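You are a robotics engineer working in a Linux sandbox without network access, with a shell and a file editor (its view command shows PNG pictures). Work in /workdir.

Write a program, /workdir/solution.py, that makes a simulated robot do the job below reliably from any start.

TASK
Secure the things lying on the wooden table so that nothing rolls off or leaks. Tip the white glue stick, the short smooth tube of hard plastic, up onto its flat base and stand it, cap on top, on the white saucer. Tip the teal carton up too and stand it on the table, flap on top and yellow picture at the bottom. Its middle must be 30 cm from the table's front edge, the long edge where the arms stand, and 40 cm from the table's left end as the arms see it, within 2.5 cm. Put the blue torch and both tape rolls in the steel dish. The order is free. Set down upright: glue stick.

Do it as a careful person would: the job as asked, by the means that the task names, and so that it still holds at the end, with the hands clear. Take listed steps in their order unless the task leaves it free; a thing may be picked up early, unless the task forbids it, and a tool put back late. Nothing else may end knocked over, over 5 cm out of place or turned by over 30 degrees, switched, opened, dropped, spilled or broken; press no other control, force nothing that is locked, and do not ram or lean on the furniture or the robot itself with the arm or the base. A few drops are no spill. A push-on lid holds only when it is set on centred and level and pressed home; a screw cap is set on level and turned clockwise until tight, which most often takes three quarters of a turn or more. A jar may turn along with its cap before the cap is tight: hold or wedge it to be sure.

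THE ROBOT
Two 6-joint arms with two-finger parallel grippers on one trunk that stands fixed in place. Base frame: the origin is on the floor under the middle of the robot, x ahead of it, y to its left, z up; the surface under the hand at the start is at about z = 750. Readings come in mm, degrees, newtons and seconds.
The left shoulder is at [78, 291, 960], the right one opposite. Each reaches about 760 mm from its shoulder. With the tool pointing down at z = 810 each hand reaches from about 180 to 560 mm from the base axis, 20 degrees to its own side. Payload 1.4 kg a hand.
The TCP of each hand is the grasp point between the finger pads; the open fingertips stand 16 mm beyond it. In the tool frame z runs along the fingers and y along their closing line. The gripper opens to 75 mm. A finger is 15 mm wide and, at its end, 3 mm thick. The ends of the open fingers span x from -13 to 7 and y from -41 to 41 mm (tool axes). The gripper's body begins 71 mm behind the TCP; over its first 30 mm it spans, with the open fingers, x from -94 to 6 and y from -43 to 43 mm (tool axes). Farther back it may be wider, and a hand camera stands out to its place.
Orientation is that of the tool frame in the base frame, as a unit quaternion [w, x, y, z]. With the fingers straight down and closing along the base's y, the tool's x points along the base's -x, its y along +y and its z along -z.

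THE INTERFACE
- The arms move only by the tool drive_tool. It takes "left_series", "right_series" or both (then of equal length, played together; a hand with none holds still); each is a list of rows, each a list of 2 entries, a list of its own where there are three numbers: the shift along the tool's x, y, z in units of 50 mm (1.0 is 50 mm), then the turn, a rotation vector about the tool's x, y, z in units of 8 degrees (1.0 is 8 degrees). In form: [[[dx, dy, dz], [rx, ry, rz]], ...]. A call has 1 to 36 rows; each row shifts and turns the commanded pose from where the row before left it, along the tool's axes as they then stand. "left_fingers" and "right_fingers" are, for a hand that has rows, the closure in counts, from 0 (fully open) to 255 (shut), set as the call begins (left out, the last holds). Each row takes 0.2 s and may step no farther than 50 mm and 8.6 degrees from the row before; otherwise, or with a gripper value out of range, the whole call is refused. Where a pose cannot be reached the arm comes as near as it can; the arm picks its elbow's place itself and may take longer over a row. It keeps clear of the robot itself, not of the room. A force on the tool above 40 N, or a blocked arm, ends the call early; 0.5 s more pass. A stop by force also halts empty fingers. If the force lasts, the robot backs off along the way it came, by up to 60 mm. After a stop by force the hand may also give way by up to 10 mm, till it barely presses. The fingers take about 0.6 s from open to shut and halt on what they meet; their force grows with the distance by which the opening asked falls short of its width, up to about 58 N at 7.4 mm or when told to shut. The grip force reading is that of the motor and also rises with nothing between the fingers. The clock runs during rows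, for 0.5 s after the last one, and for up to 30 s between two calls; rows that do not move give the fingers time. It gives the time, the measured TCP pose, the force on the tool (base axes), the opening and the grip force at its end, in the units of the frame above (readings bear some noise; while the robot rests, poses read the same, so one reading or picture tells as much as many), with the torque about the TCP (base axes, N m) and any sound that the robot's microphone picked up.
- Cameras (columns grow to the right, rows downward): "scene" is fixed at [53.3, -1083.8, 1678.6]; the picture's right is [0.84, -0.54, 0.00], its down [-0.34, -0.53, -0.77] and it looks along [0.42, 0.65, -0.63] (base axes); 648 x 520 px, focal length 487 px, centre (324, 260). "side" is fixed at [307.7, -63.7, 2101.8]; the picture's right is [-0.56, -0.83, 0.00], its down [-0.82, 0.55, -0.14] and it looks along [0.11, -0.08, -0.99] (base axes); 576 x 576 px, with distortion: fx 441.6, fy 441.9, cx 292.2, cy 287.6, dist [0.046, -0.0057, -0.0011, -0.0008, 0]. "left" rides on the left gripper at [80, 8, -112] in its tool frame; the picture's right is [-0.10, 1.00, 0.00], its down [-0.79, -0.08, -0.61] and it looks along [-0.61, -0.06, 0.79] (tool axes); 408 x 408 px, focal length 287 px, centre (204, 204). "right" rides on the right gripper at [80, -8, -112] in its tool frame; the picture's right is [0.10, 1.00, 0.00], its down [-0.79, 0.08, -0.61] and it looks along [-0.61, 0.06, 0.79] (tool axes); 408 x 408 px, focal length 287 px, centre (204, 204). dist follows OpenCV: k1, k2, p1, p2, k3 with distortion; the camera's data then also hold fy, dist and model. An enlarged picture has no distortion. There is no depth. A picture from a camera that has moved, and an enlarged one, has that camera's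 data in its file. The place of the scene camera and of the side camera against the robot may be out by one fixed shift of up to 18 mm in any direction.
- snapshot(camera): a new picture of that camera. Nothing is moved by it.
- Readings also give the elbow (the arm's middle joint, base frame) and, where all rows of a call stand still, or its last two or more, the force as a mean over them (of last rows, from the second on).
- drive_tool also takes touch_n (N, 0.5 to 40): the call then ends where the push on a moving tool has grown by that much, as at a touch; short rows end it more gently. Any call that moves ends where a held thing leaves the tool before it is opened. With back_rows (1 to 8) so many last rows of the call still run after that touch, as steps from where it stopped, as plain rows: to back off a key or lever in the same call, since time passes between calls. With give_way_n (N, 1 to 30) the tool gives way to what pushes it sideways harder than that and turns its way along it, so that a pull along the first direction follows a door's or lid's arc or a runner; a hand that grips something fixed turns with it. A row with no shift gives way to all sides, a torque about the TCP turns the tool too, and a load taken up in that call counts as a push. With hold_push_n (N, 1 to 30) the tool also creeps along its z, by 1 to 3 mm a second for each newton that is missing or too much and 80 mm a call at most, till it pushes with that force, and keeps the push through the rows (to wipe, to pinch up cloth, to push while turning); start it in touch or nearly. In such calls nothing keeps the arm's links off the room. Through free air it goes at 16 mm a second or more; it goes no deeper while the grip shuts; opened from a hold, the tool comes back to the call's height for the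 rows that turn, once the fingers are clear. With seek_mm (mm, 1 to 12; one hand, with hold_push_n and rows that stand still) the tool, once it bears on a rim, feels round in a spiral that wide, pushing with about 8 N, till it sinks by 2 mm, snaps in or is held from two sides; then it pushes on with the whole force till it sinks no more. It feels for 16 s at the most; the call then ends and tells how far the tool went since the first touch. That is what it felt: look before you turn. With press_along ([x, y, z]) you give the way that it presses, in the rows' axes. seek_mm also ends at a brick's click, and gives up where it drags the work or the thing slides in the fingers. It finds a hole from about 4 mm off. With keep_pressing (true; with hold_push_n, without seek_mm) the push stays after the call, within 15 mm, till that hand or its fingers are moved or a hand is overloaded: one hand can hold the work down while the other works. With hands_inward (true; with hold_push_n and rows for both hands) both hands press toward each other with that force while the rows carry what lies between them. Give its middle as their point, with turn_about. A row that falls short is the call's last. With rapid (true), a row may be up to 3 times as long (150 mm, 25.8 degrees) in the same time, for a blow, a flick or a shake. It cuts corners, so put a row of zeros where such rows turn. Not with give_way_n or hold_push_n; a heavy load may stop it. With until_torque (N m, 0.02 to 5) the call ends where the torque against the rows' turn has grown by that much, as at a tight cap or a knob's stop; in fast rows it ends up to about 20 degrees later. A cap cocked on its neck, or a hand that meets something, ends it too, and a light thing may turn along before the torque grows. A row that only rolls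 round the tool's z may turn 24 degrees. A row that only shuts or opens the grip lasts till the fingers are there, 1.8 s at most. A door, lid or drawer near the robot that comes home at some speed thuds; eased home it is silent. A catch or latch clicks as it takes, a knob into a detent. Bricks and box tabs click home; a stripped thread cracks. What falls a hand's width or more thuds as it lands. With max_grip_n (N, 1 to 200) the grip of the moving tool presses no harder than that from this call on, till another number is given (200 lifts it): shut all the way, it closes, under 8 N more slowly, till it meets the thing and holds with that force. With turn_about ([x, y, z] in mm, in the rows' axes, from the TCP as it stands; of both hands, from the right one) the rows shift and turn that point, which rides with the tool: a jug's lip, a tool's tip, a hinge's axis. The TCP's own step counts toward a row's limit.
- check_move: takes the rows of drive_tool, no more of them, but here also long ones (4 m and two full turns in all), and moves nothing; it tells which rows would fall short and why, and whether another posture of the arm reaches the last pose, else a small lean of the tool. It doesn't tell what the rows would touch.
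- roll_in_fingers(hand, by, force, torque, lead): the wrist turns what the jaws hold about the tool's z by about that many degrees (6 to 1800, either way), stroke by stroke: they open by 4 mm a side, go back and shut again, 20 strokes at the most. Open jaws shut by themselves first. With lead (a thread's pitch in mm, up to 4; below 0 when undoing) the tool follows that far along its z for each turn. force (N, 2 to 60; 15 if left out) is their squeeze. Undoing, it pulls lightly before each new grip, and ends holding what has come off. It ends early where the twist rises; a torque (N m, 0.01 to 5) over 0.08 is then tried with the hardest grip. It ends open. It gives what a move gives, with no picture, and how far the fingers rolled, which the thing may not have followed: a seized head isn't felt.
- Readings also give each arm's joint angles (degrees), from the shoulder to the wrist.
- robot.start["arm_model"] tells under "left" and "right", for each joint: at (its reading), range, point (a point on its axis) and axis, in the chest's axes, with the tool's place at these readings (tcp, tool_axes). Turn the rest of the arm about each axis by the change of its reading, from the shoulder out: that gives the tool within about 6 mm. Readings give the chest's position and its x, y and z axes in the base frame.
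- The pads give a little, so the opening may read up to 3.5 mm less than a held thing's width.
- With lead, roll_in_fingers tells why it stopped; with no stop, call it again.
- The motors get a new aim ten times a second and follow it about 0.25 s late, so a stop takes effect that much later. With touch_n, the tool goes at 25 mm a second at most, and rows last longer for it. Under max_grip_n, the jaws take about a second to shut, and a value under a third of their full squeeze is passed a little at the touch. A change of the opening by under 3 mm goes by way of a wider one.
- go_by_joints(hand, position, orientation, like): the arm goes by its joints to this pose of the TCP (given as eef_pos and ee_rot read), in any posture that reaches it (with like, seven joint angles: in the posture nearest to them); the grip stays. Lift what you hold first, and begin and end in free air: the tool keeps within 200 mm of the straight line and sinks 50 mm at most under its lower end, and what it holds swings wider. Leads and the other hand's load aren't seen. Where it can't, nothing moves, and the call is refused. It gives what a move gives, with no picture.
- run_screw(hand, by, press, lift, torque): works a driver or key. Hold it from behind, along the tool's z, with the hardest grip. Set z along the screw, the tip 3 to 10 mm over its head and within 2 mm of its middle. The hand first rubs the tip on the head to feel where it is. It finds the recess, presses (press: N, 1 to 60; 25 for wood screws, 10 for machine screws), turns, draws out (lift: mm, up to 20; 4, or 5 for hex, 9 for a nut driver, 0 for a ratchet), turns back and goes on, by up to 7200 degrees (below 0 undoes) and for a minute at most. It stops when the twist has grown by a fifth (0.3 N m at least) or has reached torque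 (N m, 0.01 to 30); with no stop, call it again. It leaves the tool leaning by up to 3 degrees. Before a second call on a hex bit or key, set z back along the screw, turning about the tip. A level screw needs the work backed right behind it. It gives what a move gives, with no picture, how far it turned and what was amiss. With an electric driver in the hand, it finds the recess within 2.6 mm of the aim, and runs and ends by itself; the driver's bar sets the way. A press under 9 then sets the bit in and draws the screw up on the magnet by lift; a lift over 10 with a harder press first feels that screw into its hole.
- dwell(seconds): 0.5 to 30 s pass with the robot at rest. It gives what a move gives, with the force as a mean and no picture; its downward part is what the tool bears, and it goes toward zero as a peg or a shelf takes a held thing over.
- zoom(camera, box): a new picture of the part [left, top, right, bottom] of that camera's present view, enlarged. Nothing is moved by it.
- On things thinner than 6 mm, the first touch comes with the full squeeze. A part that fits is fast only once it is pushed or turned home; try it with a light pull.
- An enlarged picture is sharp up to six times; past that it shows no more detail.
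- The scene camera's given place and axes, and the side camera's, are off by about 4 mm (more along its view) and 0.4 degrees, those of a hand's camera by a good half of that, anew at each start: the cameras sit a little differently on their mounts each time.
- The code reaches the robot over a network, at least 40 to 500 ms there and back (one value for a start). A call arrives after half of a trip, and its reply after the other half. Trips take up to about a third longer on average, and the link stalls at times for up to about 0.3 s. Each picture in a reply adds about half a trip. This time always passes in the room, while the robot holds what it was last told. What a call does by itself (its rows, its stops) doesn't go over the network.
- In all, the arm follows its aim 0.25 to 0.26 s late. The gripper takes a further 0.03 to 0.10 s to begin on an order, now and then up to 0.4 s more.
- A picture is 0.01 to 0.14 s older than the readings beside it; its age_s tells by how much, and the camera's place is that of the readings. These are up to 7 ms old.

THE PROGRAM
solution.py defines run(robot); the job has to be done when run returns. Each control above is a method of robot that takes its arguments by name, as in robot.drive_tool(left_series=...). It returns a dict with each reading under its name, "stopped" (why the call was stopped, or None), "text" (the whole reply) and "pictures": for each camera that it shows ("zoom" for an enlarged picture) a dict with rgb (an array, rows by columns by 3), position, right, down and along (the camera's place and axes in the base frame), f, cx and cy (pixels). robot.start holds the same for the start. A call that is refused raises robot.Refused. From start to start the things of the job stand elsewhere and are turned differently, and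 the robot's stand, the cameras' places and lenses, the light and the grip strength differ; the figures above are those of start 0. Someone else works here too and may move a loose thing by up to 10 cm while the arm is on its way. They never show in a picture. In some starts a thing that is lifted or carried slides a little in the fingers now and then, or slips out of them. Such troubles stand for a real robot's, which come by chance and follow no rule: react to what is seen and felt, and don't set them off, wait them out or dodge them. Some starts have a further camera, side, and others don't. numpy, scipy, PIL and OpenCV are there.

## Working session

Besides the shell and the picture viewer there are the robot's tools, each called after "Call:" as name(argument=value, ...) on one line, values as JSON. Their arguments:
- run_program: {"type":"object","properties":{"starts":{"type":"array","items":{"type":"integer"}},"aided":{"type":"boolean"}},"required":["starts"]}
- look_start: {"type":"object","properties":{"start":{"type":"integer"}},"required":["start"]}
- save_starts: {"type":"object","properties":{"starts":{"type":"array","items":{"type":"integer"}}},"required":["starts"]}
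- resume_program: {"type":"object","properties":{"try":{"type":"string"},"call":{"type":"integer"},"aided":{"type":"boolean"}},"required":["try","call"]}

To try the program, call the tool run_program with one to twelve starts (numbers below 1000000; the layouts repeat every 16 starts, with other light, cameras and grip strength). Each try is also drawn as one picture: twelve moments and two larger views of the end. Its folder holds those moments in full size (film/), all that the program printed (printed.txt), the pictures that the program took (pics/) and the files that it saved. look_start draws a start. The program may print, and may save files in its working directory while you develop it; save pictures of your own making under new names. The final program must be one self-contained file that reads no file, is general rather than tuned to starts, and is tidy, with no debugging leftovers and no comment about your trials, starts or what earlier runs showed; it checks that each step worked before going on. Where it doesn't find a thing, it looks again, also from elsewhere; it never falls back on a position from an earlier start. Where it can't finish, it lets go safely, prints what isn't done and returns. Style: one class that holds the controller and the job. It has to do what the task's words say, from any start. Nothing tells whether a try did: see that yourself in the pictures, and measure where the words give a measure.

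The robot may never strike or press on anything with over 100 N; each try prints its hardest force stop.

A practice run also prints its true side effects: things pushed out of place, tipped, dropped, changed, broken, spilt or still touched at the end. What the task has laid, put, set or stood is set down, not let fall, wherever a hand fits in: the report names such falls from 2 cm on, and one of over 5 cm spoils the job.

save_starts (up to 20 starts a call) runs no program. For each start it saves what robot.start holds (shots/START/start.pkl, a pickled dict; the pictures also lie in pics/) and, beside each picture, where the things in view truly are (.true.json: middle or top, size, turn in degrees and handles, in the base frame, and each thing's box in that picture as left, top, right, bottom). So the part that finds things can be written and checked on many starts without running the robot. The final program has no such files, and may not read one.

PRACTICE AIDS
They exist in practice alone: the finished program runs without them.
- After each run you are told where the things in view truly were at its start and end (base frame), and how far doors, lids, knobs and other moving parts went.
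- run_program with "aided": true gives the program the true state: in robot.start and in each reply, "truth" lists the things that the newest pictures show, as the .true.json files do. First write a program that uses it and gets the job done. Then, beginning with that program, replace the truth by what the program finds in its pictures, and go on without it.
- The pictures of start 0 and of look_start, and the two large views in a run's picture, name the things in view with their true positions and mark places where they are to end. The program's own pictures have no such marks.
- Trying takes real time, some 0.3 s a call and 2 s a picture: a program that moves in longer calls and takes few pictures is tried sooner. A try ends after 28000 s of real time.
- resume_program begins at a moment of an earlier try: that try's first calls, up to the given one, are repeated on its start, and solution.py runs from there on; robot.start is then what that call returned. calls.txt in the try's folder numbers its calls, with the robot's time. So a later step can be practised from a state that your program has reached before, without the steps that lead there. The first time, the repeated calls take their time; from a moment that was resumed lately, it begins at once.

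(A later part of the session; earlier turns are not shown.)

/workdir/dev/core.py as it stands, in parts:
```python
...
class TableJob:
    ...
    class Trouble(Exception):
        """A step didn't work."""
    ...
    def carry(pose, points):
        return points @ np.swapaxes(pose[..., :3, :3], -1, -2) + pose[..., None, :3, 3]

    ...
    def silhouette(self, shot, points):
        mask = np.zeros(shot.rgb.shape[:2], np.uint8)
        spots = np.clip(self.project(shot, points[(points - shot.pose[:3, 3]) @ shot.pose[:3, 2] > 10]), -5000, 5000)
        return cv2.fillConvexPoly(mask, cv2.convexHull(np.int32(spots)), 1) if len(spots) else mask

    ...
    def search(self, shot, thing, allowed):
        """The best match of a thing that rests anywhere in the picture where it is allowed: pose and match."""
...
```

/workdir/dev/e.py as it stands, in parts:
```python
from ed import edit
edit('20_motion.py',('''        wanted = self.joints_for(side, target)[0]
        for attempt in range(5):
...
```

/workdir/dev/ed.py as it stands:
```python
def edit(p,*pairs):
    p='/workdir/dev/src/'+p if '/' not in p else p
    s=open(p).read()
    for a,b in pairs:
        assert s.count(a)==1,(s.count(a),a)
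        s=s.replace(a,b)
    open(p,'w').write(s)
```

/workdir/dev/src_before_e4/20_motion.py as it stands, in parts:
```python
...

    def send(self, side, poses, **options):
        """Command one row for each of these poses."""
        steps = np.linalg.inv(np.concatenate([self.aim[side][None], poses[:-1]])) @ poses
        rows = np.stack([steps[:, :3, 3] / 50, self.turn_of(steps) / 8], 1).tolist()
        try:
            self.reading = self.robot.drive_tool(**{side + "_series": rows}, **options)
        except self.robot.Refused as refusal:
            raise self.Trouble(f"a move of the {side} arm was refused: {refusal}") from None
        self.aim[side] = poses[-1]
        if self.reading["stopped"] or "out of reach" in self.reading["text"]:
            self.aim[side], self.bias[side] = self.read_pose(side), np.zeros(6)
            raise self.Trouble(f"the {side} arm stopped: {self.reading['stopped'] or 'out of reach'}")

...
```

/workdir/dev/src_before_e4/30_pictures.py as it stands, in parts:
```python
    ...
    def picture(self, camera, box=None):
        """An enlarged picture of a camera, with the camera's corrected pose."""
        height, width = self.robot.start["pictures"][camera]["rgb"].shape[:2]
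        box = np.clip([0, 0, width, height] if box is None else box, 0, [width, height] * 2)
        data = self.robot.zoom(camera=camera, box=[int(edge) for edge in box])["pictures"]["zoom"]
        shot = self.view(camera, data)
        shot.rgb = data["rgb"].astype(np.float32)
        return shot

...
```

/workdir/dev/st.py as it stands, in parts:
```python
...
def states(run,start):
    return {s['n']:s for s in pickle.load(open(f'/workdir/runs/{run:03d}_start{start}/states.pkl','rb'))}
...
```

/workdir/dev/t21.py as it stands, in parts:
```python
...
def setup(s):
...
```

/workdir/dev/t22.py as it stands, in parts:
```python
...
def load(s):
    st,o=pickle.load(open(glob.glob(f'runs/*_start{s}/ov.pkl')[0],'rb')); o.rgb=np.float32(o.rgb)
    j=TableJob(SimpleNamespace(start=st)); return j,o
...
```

```bash
cd /workdir; sed -n 91,97p runs/021_start111/calls.txt; cp dev/core.py dev/core21.py; cat > solution.py <<'E'
import numpy as np
from scipy.spatial.transform import Rotation
def run(robot):
    r = robot.start
    def show(r):
        t = robot.snapshot(camera="side") if False else robot.snapshot(camera="right")
        th = [x for x in t.get("truth", []) if "torch" in x["name"]] if isinstance(t.get("truth"), list) else [x for x in t["truth"]["things"] if "torch" in x["name"]]
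        print(np.round(r["right_eef_pos"][2], 1), r["right_width"], r["right_grip_force"], r.get("stopped"),
              [(x["name"][:6], np.round(x["centre"], 1).tolist(), np.round(x.get("size", [0]), 0).tolist()) for x in th if "centre" in x])
    show(r)
    for k in range(11):
        R = Rotation.from_quat(np.roll(r["right_ee_rot"], -1)).as_matrix()
        r = robot.drive_tool(right_series=[[(R.T @ [0, 0, 6 / 50]).tolist(), [0, 0, 0]]])
        show(r)
E
```

```text
91 216.6 s drive_tool
92 218.7 s drive_tool
93 218.8 s zoom
94 221.2 s drive_tool
95 222.6 s drive_tool
96 224.2 s drive_tool
97 230.8 s drive_tool
```

Call:
resume_program(try="021_start111", call=93, aided=true)

```text
start 111: the program ran to its end; ended at 228 s after 23 calls; force stops 0; side effects: none; picture: runs/022_start111/film.png
truly, at the start (base frame, mm): glue stick middle [314.0, 168.0, 760.0], turned -90.0 degrees; saucer top [552.0, 175.0, 755.0], turned 180.0 degrees; cough syrup carton middle [400.0, 51.0, 771.0], turned 0.0 degrees; table top top [715.0, -200.0, 750.0], turned -90.0 degrees; pocket torch middle [475.0, 353.0, 767.0], turned 111.0 degrees; dressing dish top [411.0, -223.0, 754.0], turned 165.0 degrees; plaster tape roll middle [303.0, 5.0, 762.0], turned -102.0 degrees; plaster tape roll middle [275.0, -109.0, 762.0], turned 90.0 degrees; glue stick cap middle [282.0, 168.0, 760.0], turned -90.0 degrees; carton flap middle [400.0, 123.0, 771.0], turned to -0.0 degrees (shut 0.0, open 88.0); steel dressing dish middle [411.0, -223.0, 769.0], turned 165.0 degrees; torch switch middle [475.0, 355.0, 784.0], slid to 0.0 (shut 0.0, open 8.0); saucer middle [552.0, 175.0, 759.0], turned 180.0 degrees; long wrapped bandage middle [566.0, -216.0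, 762.0]; torn foil wrapper middle [662.0, -269.0, 753.0]; paper scrap middle [628.0, -333.0, 754.0]
truly, at the end (base frame, mm): glue stick middle [314.0, 168.0, 760.0], turned -90.0 degrees; saucer top [552.0, 175.0, 755.0], turned 180.0 degrees; cough syrup carton middle [400.0, 51.0, 771.0], turned 0.0 degrees; table top top [715.0, -200.0, 750.0], turned -90.0 degrees; pocket torch middle [380.0, -85.0, 767.0], turned 136.0 degrees; dressing dish top [411.0, -223.0, 754.0], turned 165.0 degrees; plaster tape roll middle [303.0, 5.0, 762.0], turned -102.0 degrees; plaster tape roll middle [275.0, -109.0, 762.0], turned 90.0 degrees; torch switch middle [379.0, -83.0, 784.0], slid to -0.0 (shut 0.0, open 8.0); steel dressing dish middle [411.0, -223.0, 769.0], turned 165.0 degrees; long wrapped bandage middle [566.0, -216.0, 762.0]; carton flap middle [400.0, 123.0, 771.0], turned to -0.0 degrees (shut 0.0, open 88.0); glue stick cap middle [282.0, 168.0, 760.0], turned -90.0 degrees; saucer middle [552.0, 175.0, 759.0], turned 180.0 degrees; torn foil wrapper middle [662.0, -269.0, 753.0]; torn paper sleeve middle [691.0, -236.0, 754.0]
truly, parts that move: carton flap turns from 0 (shut) to 88 (open) degrees: -0 at the start, -0 to -0 on the way, -0 at the end; torch switch slides from 0 (shut) to 8 (open) mm: 0 at the start, 0 to 0 on the way, -0 at the end; clear case lid turns from 0 (shut) to 95 (open) degrees: -0 at the start, -0 to -0 on the way, -0 at the end; red latch turns from 0 (shut) to 70 (open) degrees: 0 at the start, 0 to 0 on the way, 0 at the end
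768.7 28.8 25.7 None [('pocket', [383.0, -79.0, 767.0], [130.0, 36.0, 36.0]), ('torch ', [382.0, -77.0, 784.0], [0])]
768.8 28.8 25.7 None [('pocket', [381.0, -81.0, 767.0], [130.0, 36.0, 36.0]), ('torch ', [380.0, -79.0, 784.0], [0])]
770.3 28.8 25.9 None [('pocket', [378.0, -83.0, 768.0], [130.0, 36.0, 36.0]), ('torch ', [377.0, -81.0, 785.0], [0])]
775.1 28.8 25.6 None [('pocket', [377.0, -84.0, 773.0], [130.0, 36.0, 36.0]), ('torch ', [376.0, -81.0, 790.0], [0])]
781.1 28.8 25.5 None [('pocket', [377.0, -84.0, 778.0], [130.0, 36.0, 36.0]), ('torch ', [376.0, -81.0, 796.0], [0])]
787.2 29.3 0.0 None [('pocket', [379.0, -84.0, 767.0], [130.0, 36.0, 36.0]), ('torch ', [377.0, -82.0, 784.0], [0])]
795.8 11.6 0.1 None [('pocket', [380.0, -85.0, 767.0], [130.0, 36.0, 36.0]), ('torch ', [379.0, -83.0, 784.0], [0])]
796.8 0.2 0.2 stopped in row 1 (right hand): the held thing left the tool; the commanded pose is now the measured one [('pocket', [380.0, -85.0, 767.0], [130.0, 36.0, 36.0]), ('torch ', [379.0, -83.0, 784.0], [0])]
797.0 0.2 0.1 None [('pocket', [380.0, -85.0, 767.0], [130.0, 36.0, 36.0]), ('torch ', [379.0, -83.0, 784.0], [0])]
801.3 0.2 0.0 None [('pocket', [380.0, -85.0, 767.0], [130.0, 36.0, 36.0]), ('torch ', [379.0, -83.0, 784.0], [0])]
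807.9 0.2 0.1 None [('pocket', [380.0, -85.0, 767.0], [130.0, 36.0, 36.0]), ('torch ', [379.0, -83.0, 784.0], [0])]
814.2 0.2 0.5 None [('pocket', [380.0, -85.0, 767.0], [130.0, 36.0, 36.0]), ('torch ', [379.0, -83.0, 784.0], [0])]
```

```bash
cd /workdir; cp dev/core21.py solution.py; python3 - <<'E'
import glob,re,collections,numpy as np
out=collections.defaultdict(list)
for d in sorted(glob.glob('runs/0[12]*_start*/dbg.txt')):
    if int(d[5:8])<14: continue
    cur=None
    for l in open(d):
        m=re.search(r'\] (\w+) +([lr]) (goal|stop) v',l)
        if m: cur=m.group(1)+' '+m.group(3); n=0; w=[]
        m=re.search(r'close_in left (\S+)',l)
        if m and cur:
            n+=1
            if n==2: out[cur].append((np.nan if m.group(1)=='None' else float(m.group(1)),d[5:17]))
for k,v in out.items():
    a=np.array([x[0] for x in v]); print(k,len(a),np.nanpercentile(a,[0,10,50,90,100]).round(1),[(round(x,1),d) for x,d in v if not abs(x-np.nanmedian(a))<5])
E
```

```text
carto goal 33 [-3.3 -0.1  2.6  8.5 52.4] [(27.1, '014_start0/d'), (52.4, '014_start3/d'), (8.7, '016_start13/'), (9.2, '020_start116'), (-3.3, '021_start111')]
carto stop 6 [-2.7 -2.3 -1.5  0.8  1.1] []
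glue stop 28 [-1.8 -1.3 -0.3  1.2 11.5] [(11.5, '015_start4/d'), (8.8, '015_start9/d')]
glue goal 55 [-5.6 -1.8  1.3 37.9 58.3] [(26.0, '014_start4/d'), (57.3, '015_start4/d'), (54.1, '015_start4/d'), (23.2, '015_start4/d'), (32.7, '015_start7/d'), (32.3, '015_start7/d'), (41.8, '015_start7/d'), (58.3, '015_start7/d'), (42.1, '015_start7/d'), (30.2, '015_start8/d'), (20.8, '015_start8/d'), (-5.6, '015_start9/d'), (27.6, '015_start9/d'), (29.8, '016_start15/'), (34.8, '016_start2/d'), (40.0, '016_start4/d'), (6.7, '019_start107'), (-3.8, '019_start109')]
torch stop 11 [-6.7 -3.1 -2.   1.8  3.3] [(3.3, '019_start107')]
torch goal 20 [-5.5 -4.9 -1.4  1.3  2.8] []
tape goal 39 [-15.8  -7.9  -2.3   2.    4.6] [(-9.4, '019_start104'), (-14.4, '019_start109'), (-15.8, '019_start110'), (-7.5, '020_start112'), (-15.0, '020_start113'), (4.6, '021_start120')]
tape stop 2 [-1.4 -1.4 -1.3 -1.2 -1.1] []
```

```bash
cd /workdir; grep -n "close_in left 9\.[12]" -B10 -A4 runs/020_start116/dbg.txt | cut -c1-130; echo; grep -n "close_in left 6\.[67]" -B10 -A4 runs/019_start107/dbg.txt | cut -c1-130; python3 - <<'E'
import pickle
for r in ('020_start116','019_start107'):
    S=pickle.load(open(f'runs/{r}/states.pkl','rb')); print(r,[(s['n'],s['tag'],s['move']['name'][:3]) for s in S if s['tag'] in('gripped','lifted','brought') and s['move']['name'][:3] in('car','glu')])
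E
```

```text
194-[185 t=385 cpu=68]   travel left [16.8 68.6 49.9 46.7 32.5 96.4] miss [-0.  -0.1  0.4 -0.4  1.6 -0.1]
195-[187 t=385 cpu=69]   learn left True [-1.1  0.1 -0.8] left [-2.4  0.6 -1.2]
196-[188 t=388 cpu=69]   straight [541.4   1.4 849. ] miss [ 1.2  0.2 -3.5] F [-6.2  0.8 -0.1] w 57.2
197-[192 t=393 cpu=69]   settle [ 1.2  0.2 -3.5] -> [-1.5  0.5 -7.4] [0.1 0.2 0.1] calls 4 bias [-0.1 -0.4  0.  -0.5 -1.8 -0. ]
198-[193 t=394 cpu=69]   straight [541.4   1.4 838.7] miss [-1.  -0.2 -2. ] F [ 2.9 -0.9 -1.4] w 57.0
199-[194 t=395 cpu=69]   straight [541.4   1.4 834.7] miss [-0.9  0.1 -1.4] F [-6.6  1.4  1. ] w 57.0
200-[195 t=396 cpu=69]   straight [541.4   1.4 828.6] miss [ 0.4 -0.2  1.9] F [-7.   1.5  1.4] w 57.0
201-[196 t=398 cpu=69]   straight [541.4   1.4 824.6] miss [ 0.8 -1.   5.7] F [-6.1  0.4  2.1] w 57.1
202-[197 t=399 cpu=69]   straight [541.4   1.4 820.6] miss [ 1.3 -0.4  9.4] F [ 4.6 -1.1  1.9] w 57.1
203-[198 t=400 cpu=69]   straight [541.4   1.4 816.6] miss [ 0.7 -2.  13.7] F [-7.6  2.6  3.4] w 57.1
204:[198 t=400 cpu=69]   close_in left 9.22582464657205
205-[199 t=401 cpu=69]   straight [542.1  -0.7 830.2] miss [0.3 0.3 0.7] F [-1.1 -0.1  0.2] w 57.1
206-[200 t=403 cpu=69]   fingers 75.0 -> 75.0 0.1
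207-[201 t=405 cpu=69]   straight [550.7  47.7 856.8] miss [-0.5  0.4 -0.5] F [-9.9  0.   0.8] w 75.0
208-[201 t=405 cpu=69]   fingers 75.0 -> 75.0 0.0

258-[253 t=523 cpu=76]   travel left [ 22.7  69.5  46.5  54.2 140.5 -99.7] miss [ 0.1 -0.3  0.6 -0.3 -0.4 -0. ]
259-[255 t=523 cpu=76]   learn left True [-0.8 -0.7 -1.2] left [-0.8 -3.  -1.1]
260-[255 t=523 cpu=76]   confirm left saucer [636.  242.5 750. ] d [0.6 5.5] 0.0 0.95
261-[256 t=526 cpu=76]   straight [631.4 232.7 829.8] miss [ 0.7 -0.3 -0.7] F [-0.2  0.   2.6] w 19.4
262-[256 t=526 cpu=76]   settle [ 0.7 -0.3 -0.7] -> [ 0.7 -0.3 -0.7] [-0.5 -0.  -0. ] calls 0 bias [0. 0. 0. 0. 0. 0.]
263-[257 t=528 cpu=76]   straight [631.4 232.7 816.1] miss [-1.8 -1.5 -1.7] F [-7.7  5.4  2. ] w 19.4
264-[258 t=529 cpu=76]   straight [631.4 232.7 809.8] miss [ 0.2 -0.5  0.8] F [-0.1  0.3  1.6] w 19.4
265-[259 t=530 cpu=76]   straight [631.4 232.7 805.4] miss [ 0.4 -1.5  3.9] F [ 4.9 -2.5  1. ] w 19.4
266-[260 t=532 cpu=76]   straight [631.4 232.7 801.4] miss [1.1 0.2 7.5] F [-4.9  2.6  4.4] w 19.4
267-[261 t=533 cpu=76]   straight [631.4 232.7 797.4] miss [ 2.6 -0.6 11.1] F [-1.1  0.   2.8] w 19.4
268:[261 t=533 cpu=76]   close_in left 6.695243813767547
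269-[262 t=534 cpu=76]   straight [634.  232.1 808.5] miss [-0.2  0.1  0.9] F [-6.2  4.4  1.4] w 19.4
270-[263 t=536 cpu=76]   fingers 40.0 -> 40.4 0.0
271-[264 t=538 cpu=76]   straight [612.1 195.  844. ] miss [-0.7  2.2 -3.9] F [ 0.9  0.4 -2. ] w 40.4
272-[265 t=540 cpu=76]   fingers 75.0 -> 75.2 0.2
020_start116 [(33, 'gripped', 'car'), (34, 'lifted', 'car'), (35, 'brought', 'car'), (38, 'gripped', 'glu'), (39, 'lifted', 'glu'), (40, 'brought', 'glu')]
019_start107 [(35, 'gripped', 'car'), (36, 'lifted', 'car'), (37, 'brought', 'car'), (40, 'gripped', 'glu'), (41, 'lifted', 'glu'), (42, 'brought', 'glu')]
```

```bash
cd /workdir; python3 - <<'E'
import cv2,numpy as np,glob
rows=[]
for r,ns in (('020_start116',(33,34,35)),('019_start107',(40,41,42))):
    rows.append(np.hstack([cv2.imread(glob.glob(f'runs/{r}/d{n}_*.jpg')[0]) for n in ns]))
cv2.imwrite('pics/t.png',np.vstack(rows))
E
```

```text
(no output)
```

View /workdir/pics/t.png

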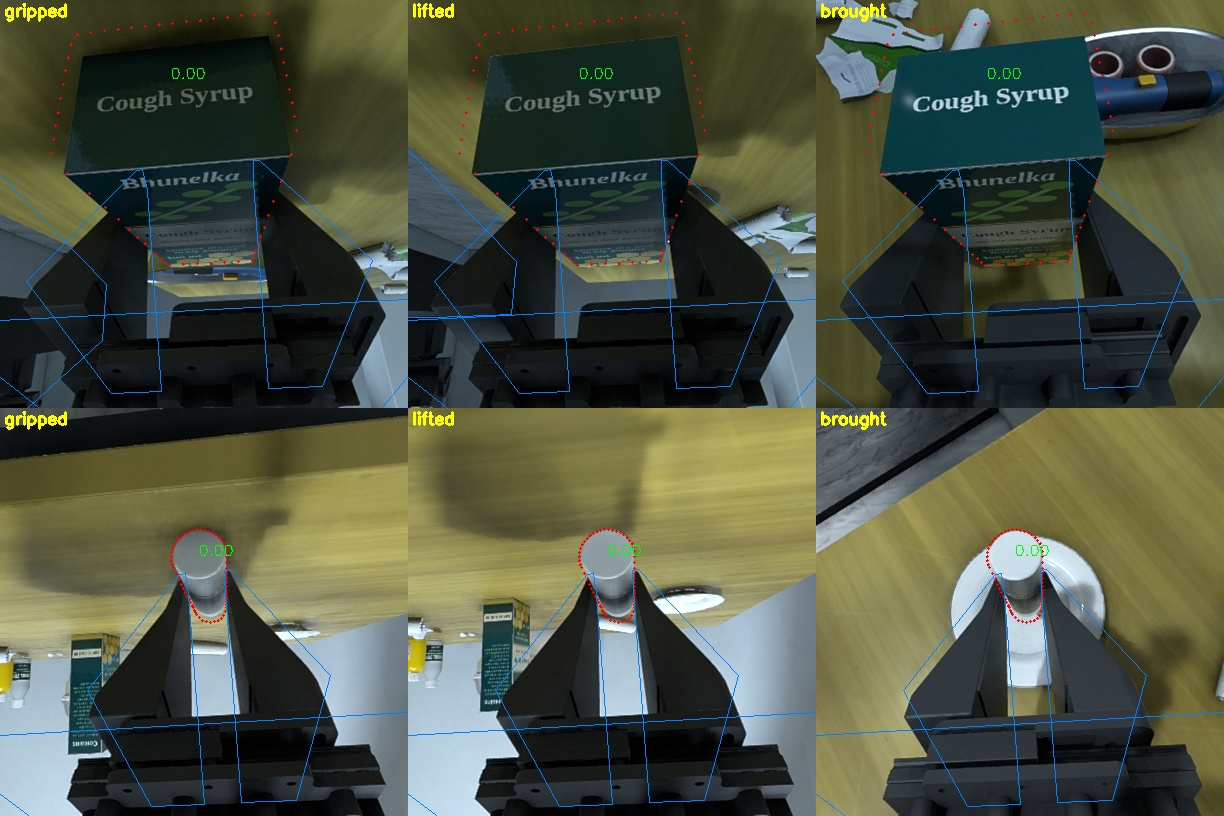

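```bash
cd /workdir; cat > dev/t64.py <<'E'
import sys; sys.path.insert(0,'dev')
from t21 import *
import glob,collections
j=setup(0); T={t.name:t for t in j.things}; N=collections.Counter(); out=[]
def edges(rgb):
    g=cv2.GaussianBlur(np.log(np.float32(rgb).sum(-1)+30),(0,0),1); e=np.hypot(*np.gradient(g)); return np.float32(np.minimum(e,0.04))
for d in sorted(glob.glob('runs/0*_start*/states.pkl')):
    if int(d[5:8]) in (14,15,16) : continue
    try: S=pickle.load(open(d,'rb'))
    except Exception: continue
    for s in S:
        if s['tag']=='gripped': g=s
        if s['tag']=='brought':
            m=s['move']; t=T[m['name']]; sh=g['shot']; p=g['tool'][m['side']]@np.linalg.inv(m['grasp'])
            mask=j.silhouette(sh,j.carry(p,t.corners)); mask=cv2.erode(mask,np.ones((3,3)))
            y,x=np.nonzero(mask); y0,y1,x0,x1=max(y.min(),20),min(y.max(),387),max(x.min(),20),min(x.max(),387)
            A,B=edges(sh.rgb),edges(s['shot'].rgb)
            r=cv2.matchTemplate(B[y0-20:y1+20,x0-20:x1+20],A[y0:y1,x0:x1],cv2.TM_CCOEFF_NORMED,mask=np.float32(mask[y0:y1,x0:x1]))
            r=np.nan_to_num(r); k=np.array(np.unravel_index(r.argmax(),r.shape))-20; N[m['name']]+=1
            if abs(k).max()>1: out.append((d[5:17],m['name'],g['n'],s['n'],k.tolist(),round(float(r.max()),2),round(float(r[20,20]),2)))
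print(N)
for o in out: print(o)
E
python3 dev/t64.py
```

```text
Traceback (most recent call last):
  File "/workdir/dev/t64.py", line 14, in <module>
    m=s['move']; t=T[m['name']]; sh=g['shot']; p=g['tool'][m['side']]@np.linalg.inv(m['grasp'])
                                    ^
NameError: name 'g' is not defined
```

```bash
cd /workdir; sed -i "s/    for s in S:/    g=None\n    for s in S:/; s/if s\['tag'\]=='gripped': g=s/if s['tag']=='gripped' or (s['tag']=='lifted' and g is None): g=s/; s/if s\['tag'\]=='brought':/if s['tag']=='brought' and g is not None:/; s/            if abs(k).max()>1: out.append(\(.*\))$/            if abs(k).max()>1: out.append(\1)\n            g=None/" dev/t64.py; python3 dev/t64.py
```

```text
Counter({'tape roll': 65, 'torch': 48, 'glue stick': 46, 'carton': 37})
('011_start20/', 'torch', 5, 6, [2, 0], 0.78, 0.71)
('011_start20/', 'tape roll', 12, 13, [-3, 0], 0.51, 0.29)
('011_start21/', 'torch', 5, 6, [3, 0], 0.72, 0.59)
('011_start21/', 'tape roll', 36, 37, [2, 0], 0.5, 0.45)
('011_start21/', 'glue stick', 45, 46, [-2, 0], 0.59, 0.57)
('012_start26/', 'torch', 3, 5, [-4, 0], 0.62, 0.56)
('012_start26/', 'tape roll', 26, 28, [18, 10], 0.21, 0.19)
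('012_start26/', 'carton', 35, 37, [-17, 0], 0.53, -0.09)
('012_start27/', 'carton', 20, 22, [-5, 0], 0.54, 0.3)
('012_start27/', 'glue stick', 25, 27, [3, 1], 0.77, 0.73)
('012_start28/', 'tape roll', 20, 22, [-4, -1], 0.35, 0.32)
('012_start29/', 'glue stick', 30, 32, [-5, -1], 0.79, 0.6)
('019_start104', 'torch', 14, 16, [-2, -3], 0.23, 0.2)
('019_start104', 'glue stick', 41, 43, [-5, -1], 0.46, 0.39)
('019_start106', 'tape roll', 19, 21, [-4, -2], 0.25, 0.15)
('019_start106', 'glue stick', 38, 40, [-2, 3], 0.54, 0.49)
('019_start106', 'tape roll', 47, 49, [20, -7], 0.28, -0.2)
('019_start107', 'torch', 11, 13, [8, 1], 0.36, 0.31)
('019_start108', 'glue stick', 35, 37, [-2, -1], 0.56, 0.55)
('020_start113', 'tape roll', 11, 13, [-2, -20], 0.27, 0.1)
('020_start113', 'tape roll', 25, 27, [-2, 1], 0.38, 0.33)
('020_start114', 'glue stick', 35, 37, [14, 2], 0.35, 0.32)
('020_start114', 'glue stick', 40, 42, [-1, -2], 0.45, 0.41)
('020_start116', 'glue stick', 38, 40, [-8, -2], 0.57, 0.5)
('021_start111', 'torch', 3, 5, [-8, -2], 0.7, 0.65)
('021_start111', 'torch', 14, 16, [3, 0], 0.5, 0.43)
('021_start111', 'glue stick', 46, 48, [-3, 0], 0.48, 0.46)
('021_start119', 'glue stick', 35, 37, [1, 2], 0.64, 0.62)
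('021_start120', 'tape roll', 25, 27, [-6, 0], 0.54, 0.21)
('021_start120', 'carton', 35, 37, [-6, 0], 0.5, 0.26)
('021_start120', 'glue stick', 40, 42, [13, 2], 0.32, 0.29)
('021_start120', 'glue stick', 45, 47, [-1, -2], 0.53, 0.49)
('021_start121', 'tape roll', 25, 27, [-9, -1], 0.6, 0.1)
('021_start122', 'tape roll', 16, 18, [-3, -12], 0.33, 0.03)
('021_start122', 'carton', 25, 27, [-11, 1], 0.53, 0.0)
('021_start122', 'tape roll', 52, 54, [-5, -1], 0.46, 0.27)
```

```bash
cd /workdir; python3 - <<'E'
import cv2,numpy as np,glob
cols=[]
for r,a in (('012_start26',35),('021_start122',25),('021_start121',25),('012_start29',30),('021_start120',40)):
    ims=[cv2.imread(glob.glob(f'runs/{r}/d{n:02d}_*.jpg')[0])[0:330,40:370] for n in (a,a+1,a+2)]
    cv2.putText(ims[0],r,(4,320),0,.55,(255,255,255),2); cols.append(np.vstack(ims))
cv2.imwrite('pics/t.png',np.hstack(cols))
E
```

```text
(no output)
```

View /workdir/pics/t.png

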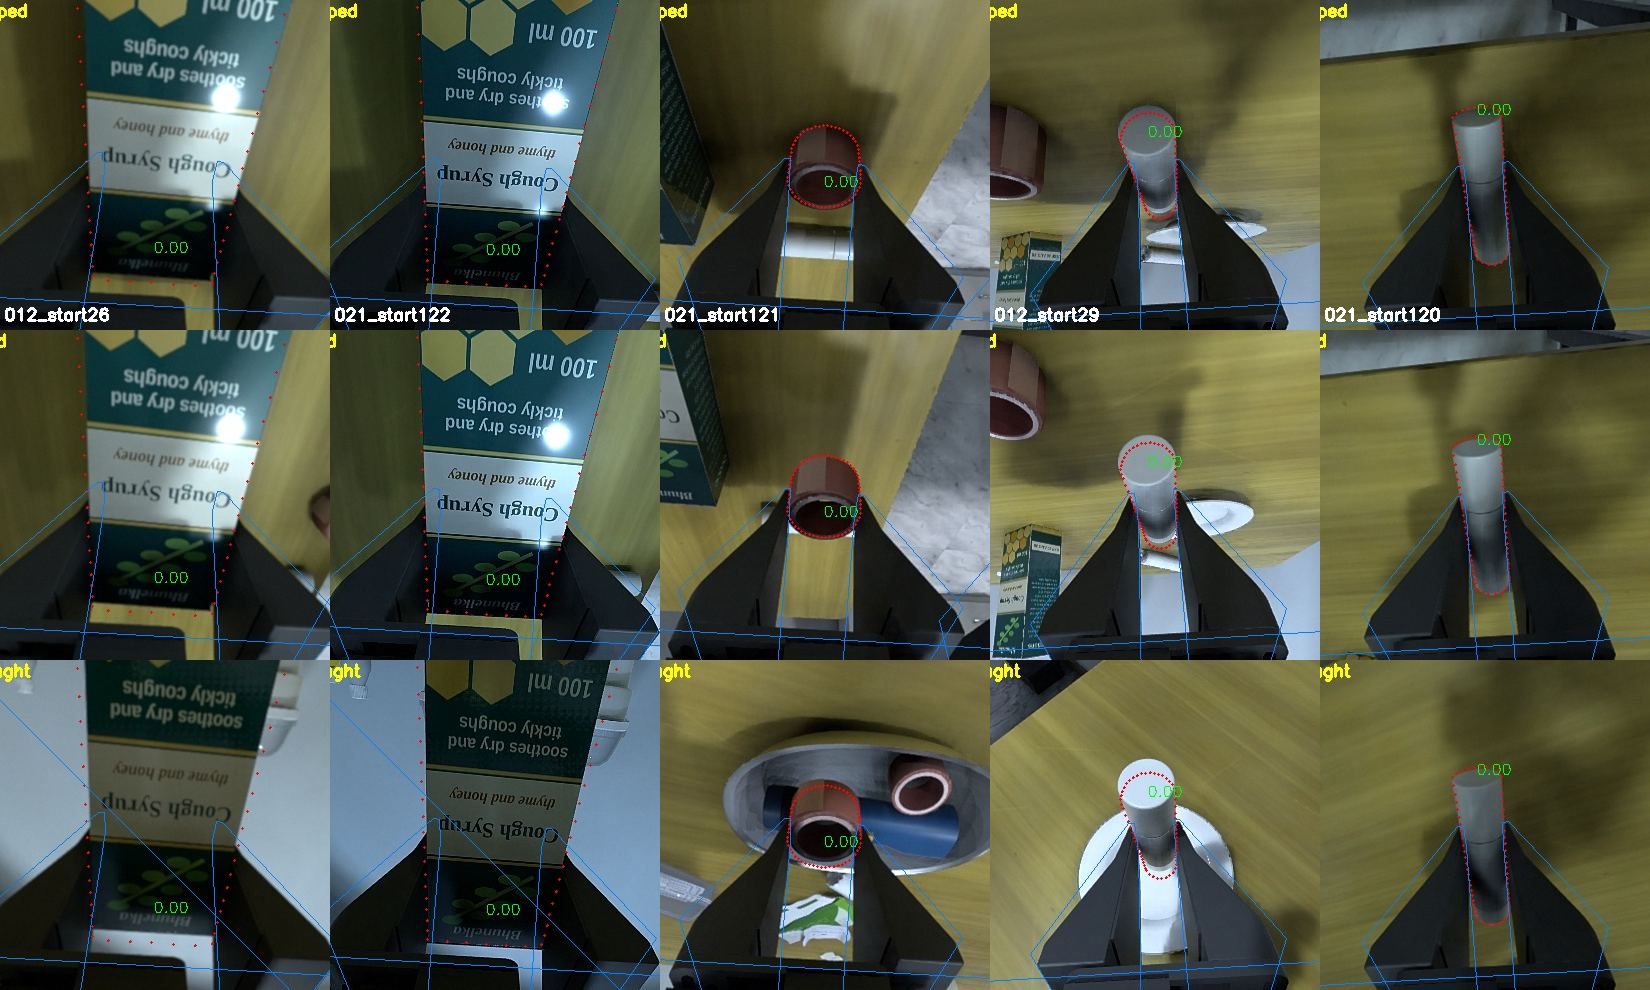

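```bash
cd /workdir/dev; python3 - <<'E'
from ed import edit
edit('20_motion.py',('''    def send(self, side, poses, **options):
''','''    def ask(self, control, **arguments):
        """Call one of the robot's controls; a refusal is a trouble like any other."""
        try:
            return control(**arguments)
        except self.robot.Refused as refusal:
            raise self.Trouble(f"a call was refused: {refusal}") from None

    def send(self, side, poses, **options):
'''),('''        try:
            self.reading = self.robot.drive_tool(**{side + "_series": rows}, **options)
        except self.robot.Refused as refusal:
            raise self.Trouble(f"a move of the {side} arm was refused: {refusal}") from None
''','''        self.reading = self.ask(self.robot.drive_tool, **{side + "_series": rows}, **options)
'''))
edit('30_pictures.py',('''        data = self.robot.zoom(camera=camera, box=[int(edge) for edge in box])["pictures"]["zoom"]
''','''        data = self.ask(self.robot.zoom, camera=camera, box=[int(edge) for edge in box])["pictures"]["zoom"]
'''))
E
./build.sh; awk 'length>120' ../solution.py; python3 -m py_compile ../solution.py && wc -l ../solution.py; grep -n "open(\|import \|print(" ../solution.py; python3 - <<'E'
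import re,ast
s=open('/workdir/solution.py').read(); t=ast.parse(s)
names=[n.name for n in ast.walk(t) if isinstance(n,ast.FunctionDef)]+[x.id for n in t.body if isinstance(n,ast.Assign) for g in n.targets for x in ast.walk(g) if isinstance(x,ast.Name)]
print('unused:',[n for n in names if len(re.findall(r'\b'+n+r'\b',s))<2])
E
grep -n "#" ../solution.py | grep -v -- "-----" | cut -c1-135; sed -n '/def goals/,/def stopovers/p' ../solution.py; cp ../solution.py core23.py
```

```text
1487 ../solution.py
7:from contextlib import suppress
8:from itertools import product
9:from types import SimpleNamespace
11:import cv2
12:import numpy as np
13:from scipy.optimize import least_squares
14:from scipy.spatial.transform import Rotation
1475:                    print(f"Trouble: {trouble}.")
1481:            print(f"Giving up: {trouble}.")
1483:        print(f"Not done: {undone}." if undone else "All is done.")
unused: []
20:# The arms: link lengths, each hand camera's place and axes in the tool frame, and the joints' friction.
33:# A finger's flaring shape from its tip to its root: z, the least x and the thickness, in the tool frame.
37:# An arm's errors are the zeros of its joints, and a shift and a turn each of its shoulder and of its camera.
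41:# Where the left hand looks from to calibrate itself (x, y, z, lean, heading); the right one mirrors it.
45:# The part of the table's plane that is mapped: least x, least y, depth, width.
48:# The gaps that are told apart between the hand and a thing, how high a thing is lifted, and the most moves to try.
51:# The least match with a picture for a thing to count as seen, and as surely seen.
54:# The things, each with its z along its axis, towards the cap, flap or head.
55:#   rings: z and the two half widths of the outer shape; power: 2 for a round section, more for a square one
56:#   hollow: half widths and height over the table, from the rim in to the floor
57:#   colours: what its outline is filled with, the telling one first; bands: from z, to z, colour, least share
58:#   rests: turn about z, tilt of z from the vertical and height of the middle, for each way it can rest
59:#   repeat: the turn about z after which it is gripped the same; grips: where along z
60:#   lowest: the fingertips' least height over what it rests on; squeeze: in N
61:#   yellow: the z below which it looks like the wood; least: the match that a new find needs
85:# The corners of a box round the torch's switch, which the fingers keep off.
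317:            # The steps get shorter as the pose comes near, the more so if it is to be passed.
322:            # Friction holds the hand up too for a while, so the farther from the pose, the clearer the sign has to be.
532:        # The grain runs along the table, which gives two angles; the third, the height and x are searched.
557:        # Only scratches and specks tell the place along the grain.
566:        # How shifts of those points, each across the grain and all together along it, tell the tool's error.
721:                # The steel mirrors all but the telling colour, and the dish's wall hides the rest.
786:        # The seam runs all round, unlike the print.
893:            # In each place it lies at the tilt that brings its middle lowest.
904:        # The saucer's own ring looks much like a lying tube, but has no seam.
924:                # From this side the outline is the lower edge of the board.
972:            # Between each two rings, a round back is built up in three steps.
1011:        # The robot also keeps a margin from itself, and goes by its readings for that.
1014:        # The fingertips may come close to the table, since that is how they reach round a thing.
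1074:        # The torch lies along one side of the dish and the rolls along the other, a finger apart.
1090:        # A thing that grazes the dish's wall or a neighbour still slides into place.
1256:        # The dish's wall hides what lies in it from afar; that counts as found unless its like is seen outside.
1276:        # A pose that is known from close by is better than one from afar.
    def goals(self, thing, heights):
        """Poses in which the thing may end, and what each is worth."""
        headings = self.pose(turn=np.arange(0, 360, 10)[:, None] * Z)
        if thing is self.carton or thing is self.stick:
            middle = self.carton_goal() if thing is self.carton else self.saucer.pose[:3, 3] + 5 * Z
            shifts = np.r_[[[0, 0, 0]], np.c_[9 * self.ring(2, 6), np.zeros(6)]]
            poses = (self.pose(middle + shifts + thing.length / 2 * Z)[:, None] @ headings).reshape(-1, 4, 4)
            free = self.gaps(heights, self.carry(poses, thing.skin) + 12 * Z).min(1)
            return poses, np.minimum(free / 8, 1.2) - 0.03 * np.linalg.norm(poses[:, :2, 3] - middle[:2], axis=1)
        # The torch lies along one side of the dish and the rolls along the other, a finger apart.
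        if thing is self.torch:
            slots = np.array(list(product((-4, 0, 4), (-14, -12, -9, -5, 0, 5, 9, 12, 14), [0])))
            headings = self.pose(turn=np.array([-6, -3, 0, 3, 6, 174, 177, 180, 183, 186])[:, None] * Z)
            head, tail = (abs(slots[:, [1]] + z * headings[:, 1, 0]) for z in (35, -29))
            worth = 0.4 + 0.07 * np.minimum(head, tail + 3)
        else:
            slots = np.array(list(product((-52, -42, -35, -29, -24, -18, 18, 24, 29, 35, 42, 52),
                                          (-27, -24, -21, -17, -9, 0, 9, 17, 21, 24, 27), [0])))
            worth = 1.3 - 0.025 * abs(abs(slots[:, [0]]) - 29) - 0.015 * abs(abs(slots[:, [1]]) - 23)
            headings = headings[::2]
        others = [other for other in self.rolls if other is not thing and self.is_done(other)]
        if others and not self.is_done(self.torch):
            lane = (others[0].pose - self.dish.pose)[:3, 3] @ self.dish.pose[:3, 1]
            worth = worth - 0.5 * ((slots[:, [1]] * lane < 0) != (thing is self.torch))
        poses = self.dish.pose @ self.pose(slots + 4 * Z)[:, None] @ headings @ self.resting(thing)
        # A thing that grazes the dish's wall or a neighbour still slides into place.
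        skin = self.carry(poses, thing.skin - 3 * thing.normals)
        skin[..., 2] -= 2.5
        rise, near = np.moveaxis(np.maximum(self.on_map(heights, skin)[..., :2] - skin[..., 2:], 0).max(2), -1, 0)
        poses[..., 2, 3] += np.maximum(rise - 12, 0)
        worth = worth - 0.035 * rise - 0.008 * near
        for failed in thing.failed_goals:
            worth -= 0.4 * (np.linalg.norm((poses - failed)[..., :2, 3], axis=-1) < 15)
        best = np.argsort(-worth.max(1))[:10]
        return poses[best].reshape(-1, 4, 4), worth[best].ravel()

    def stopovers(self, thing, heights):
```

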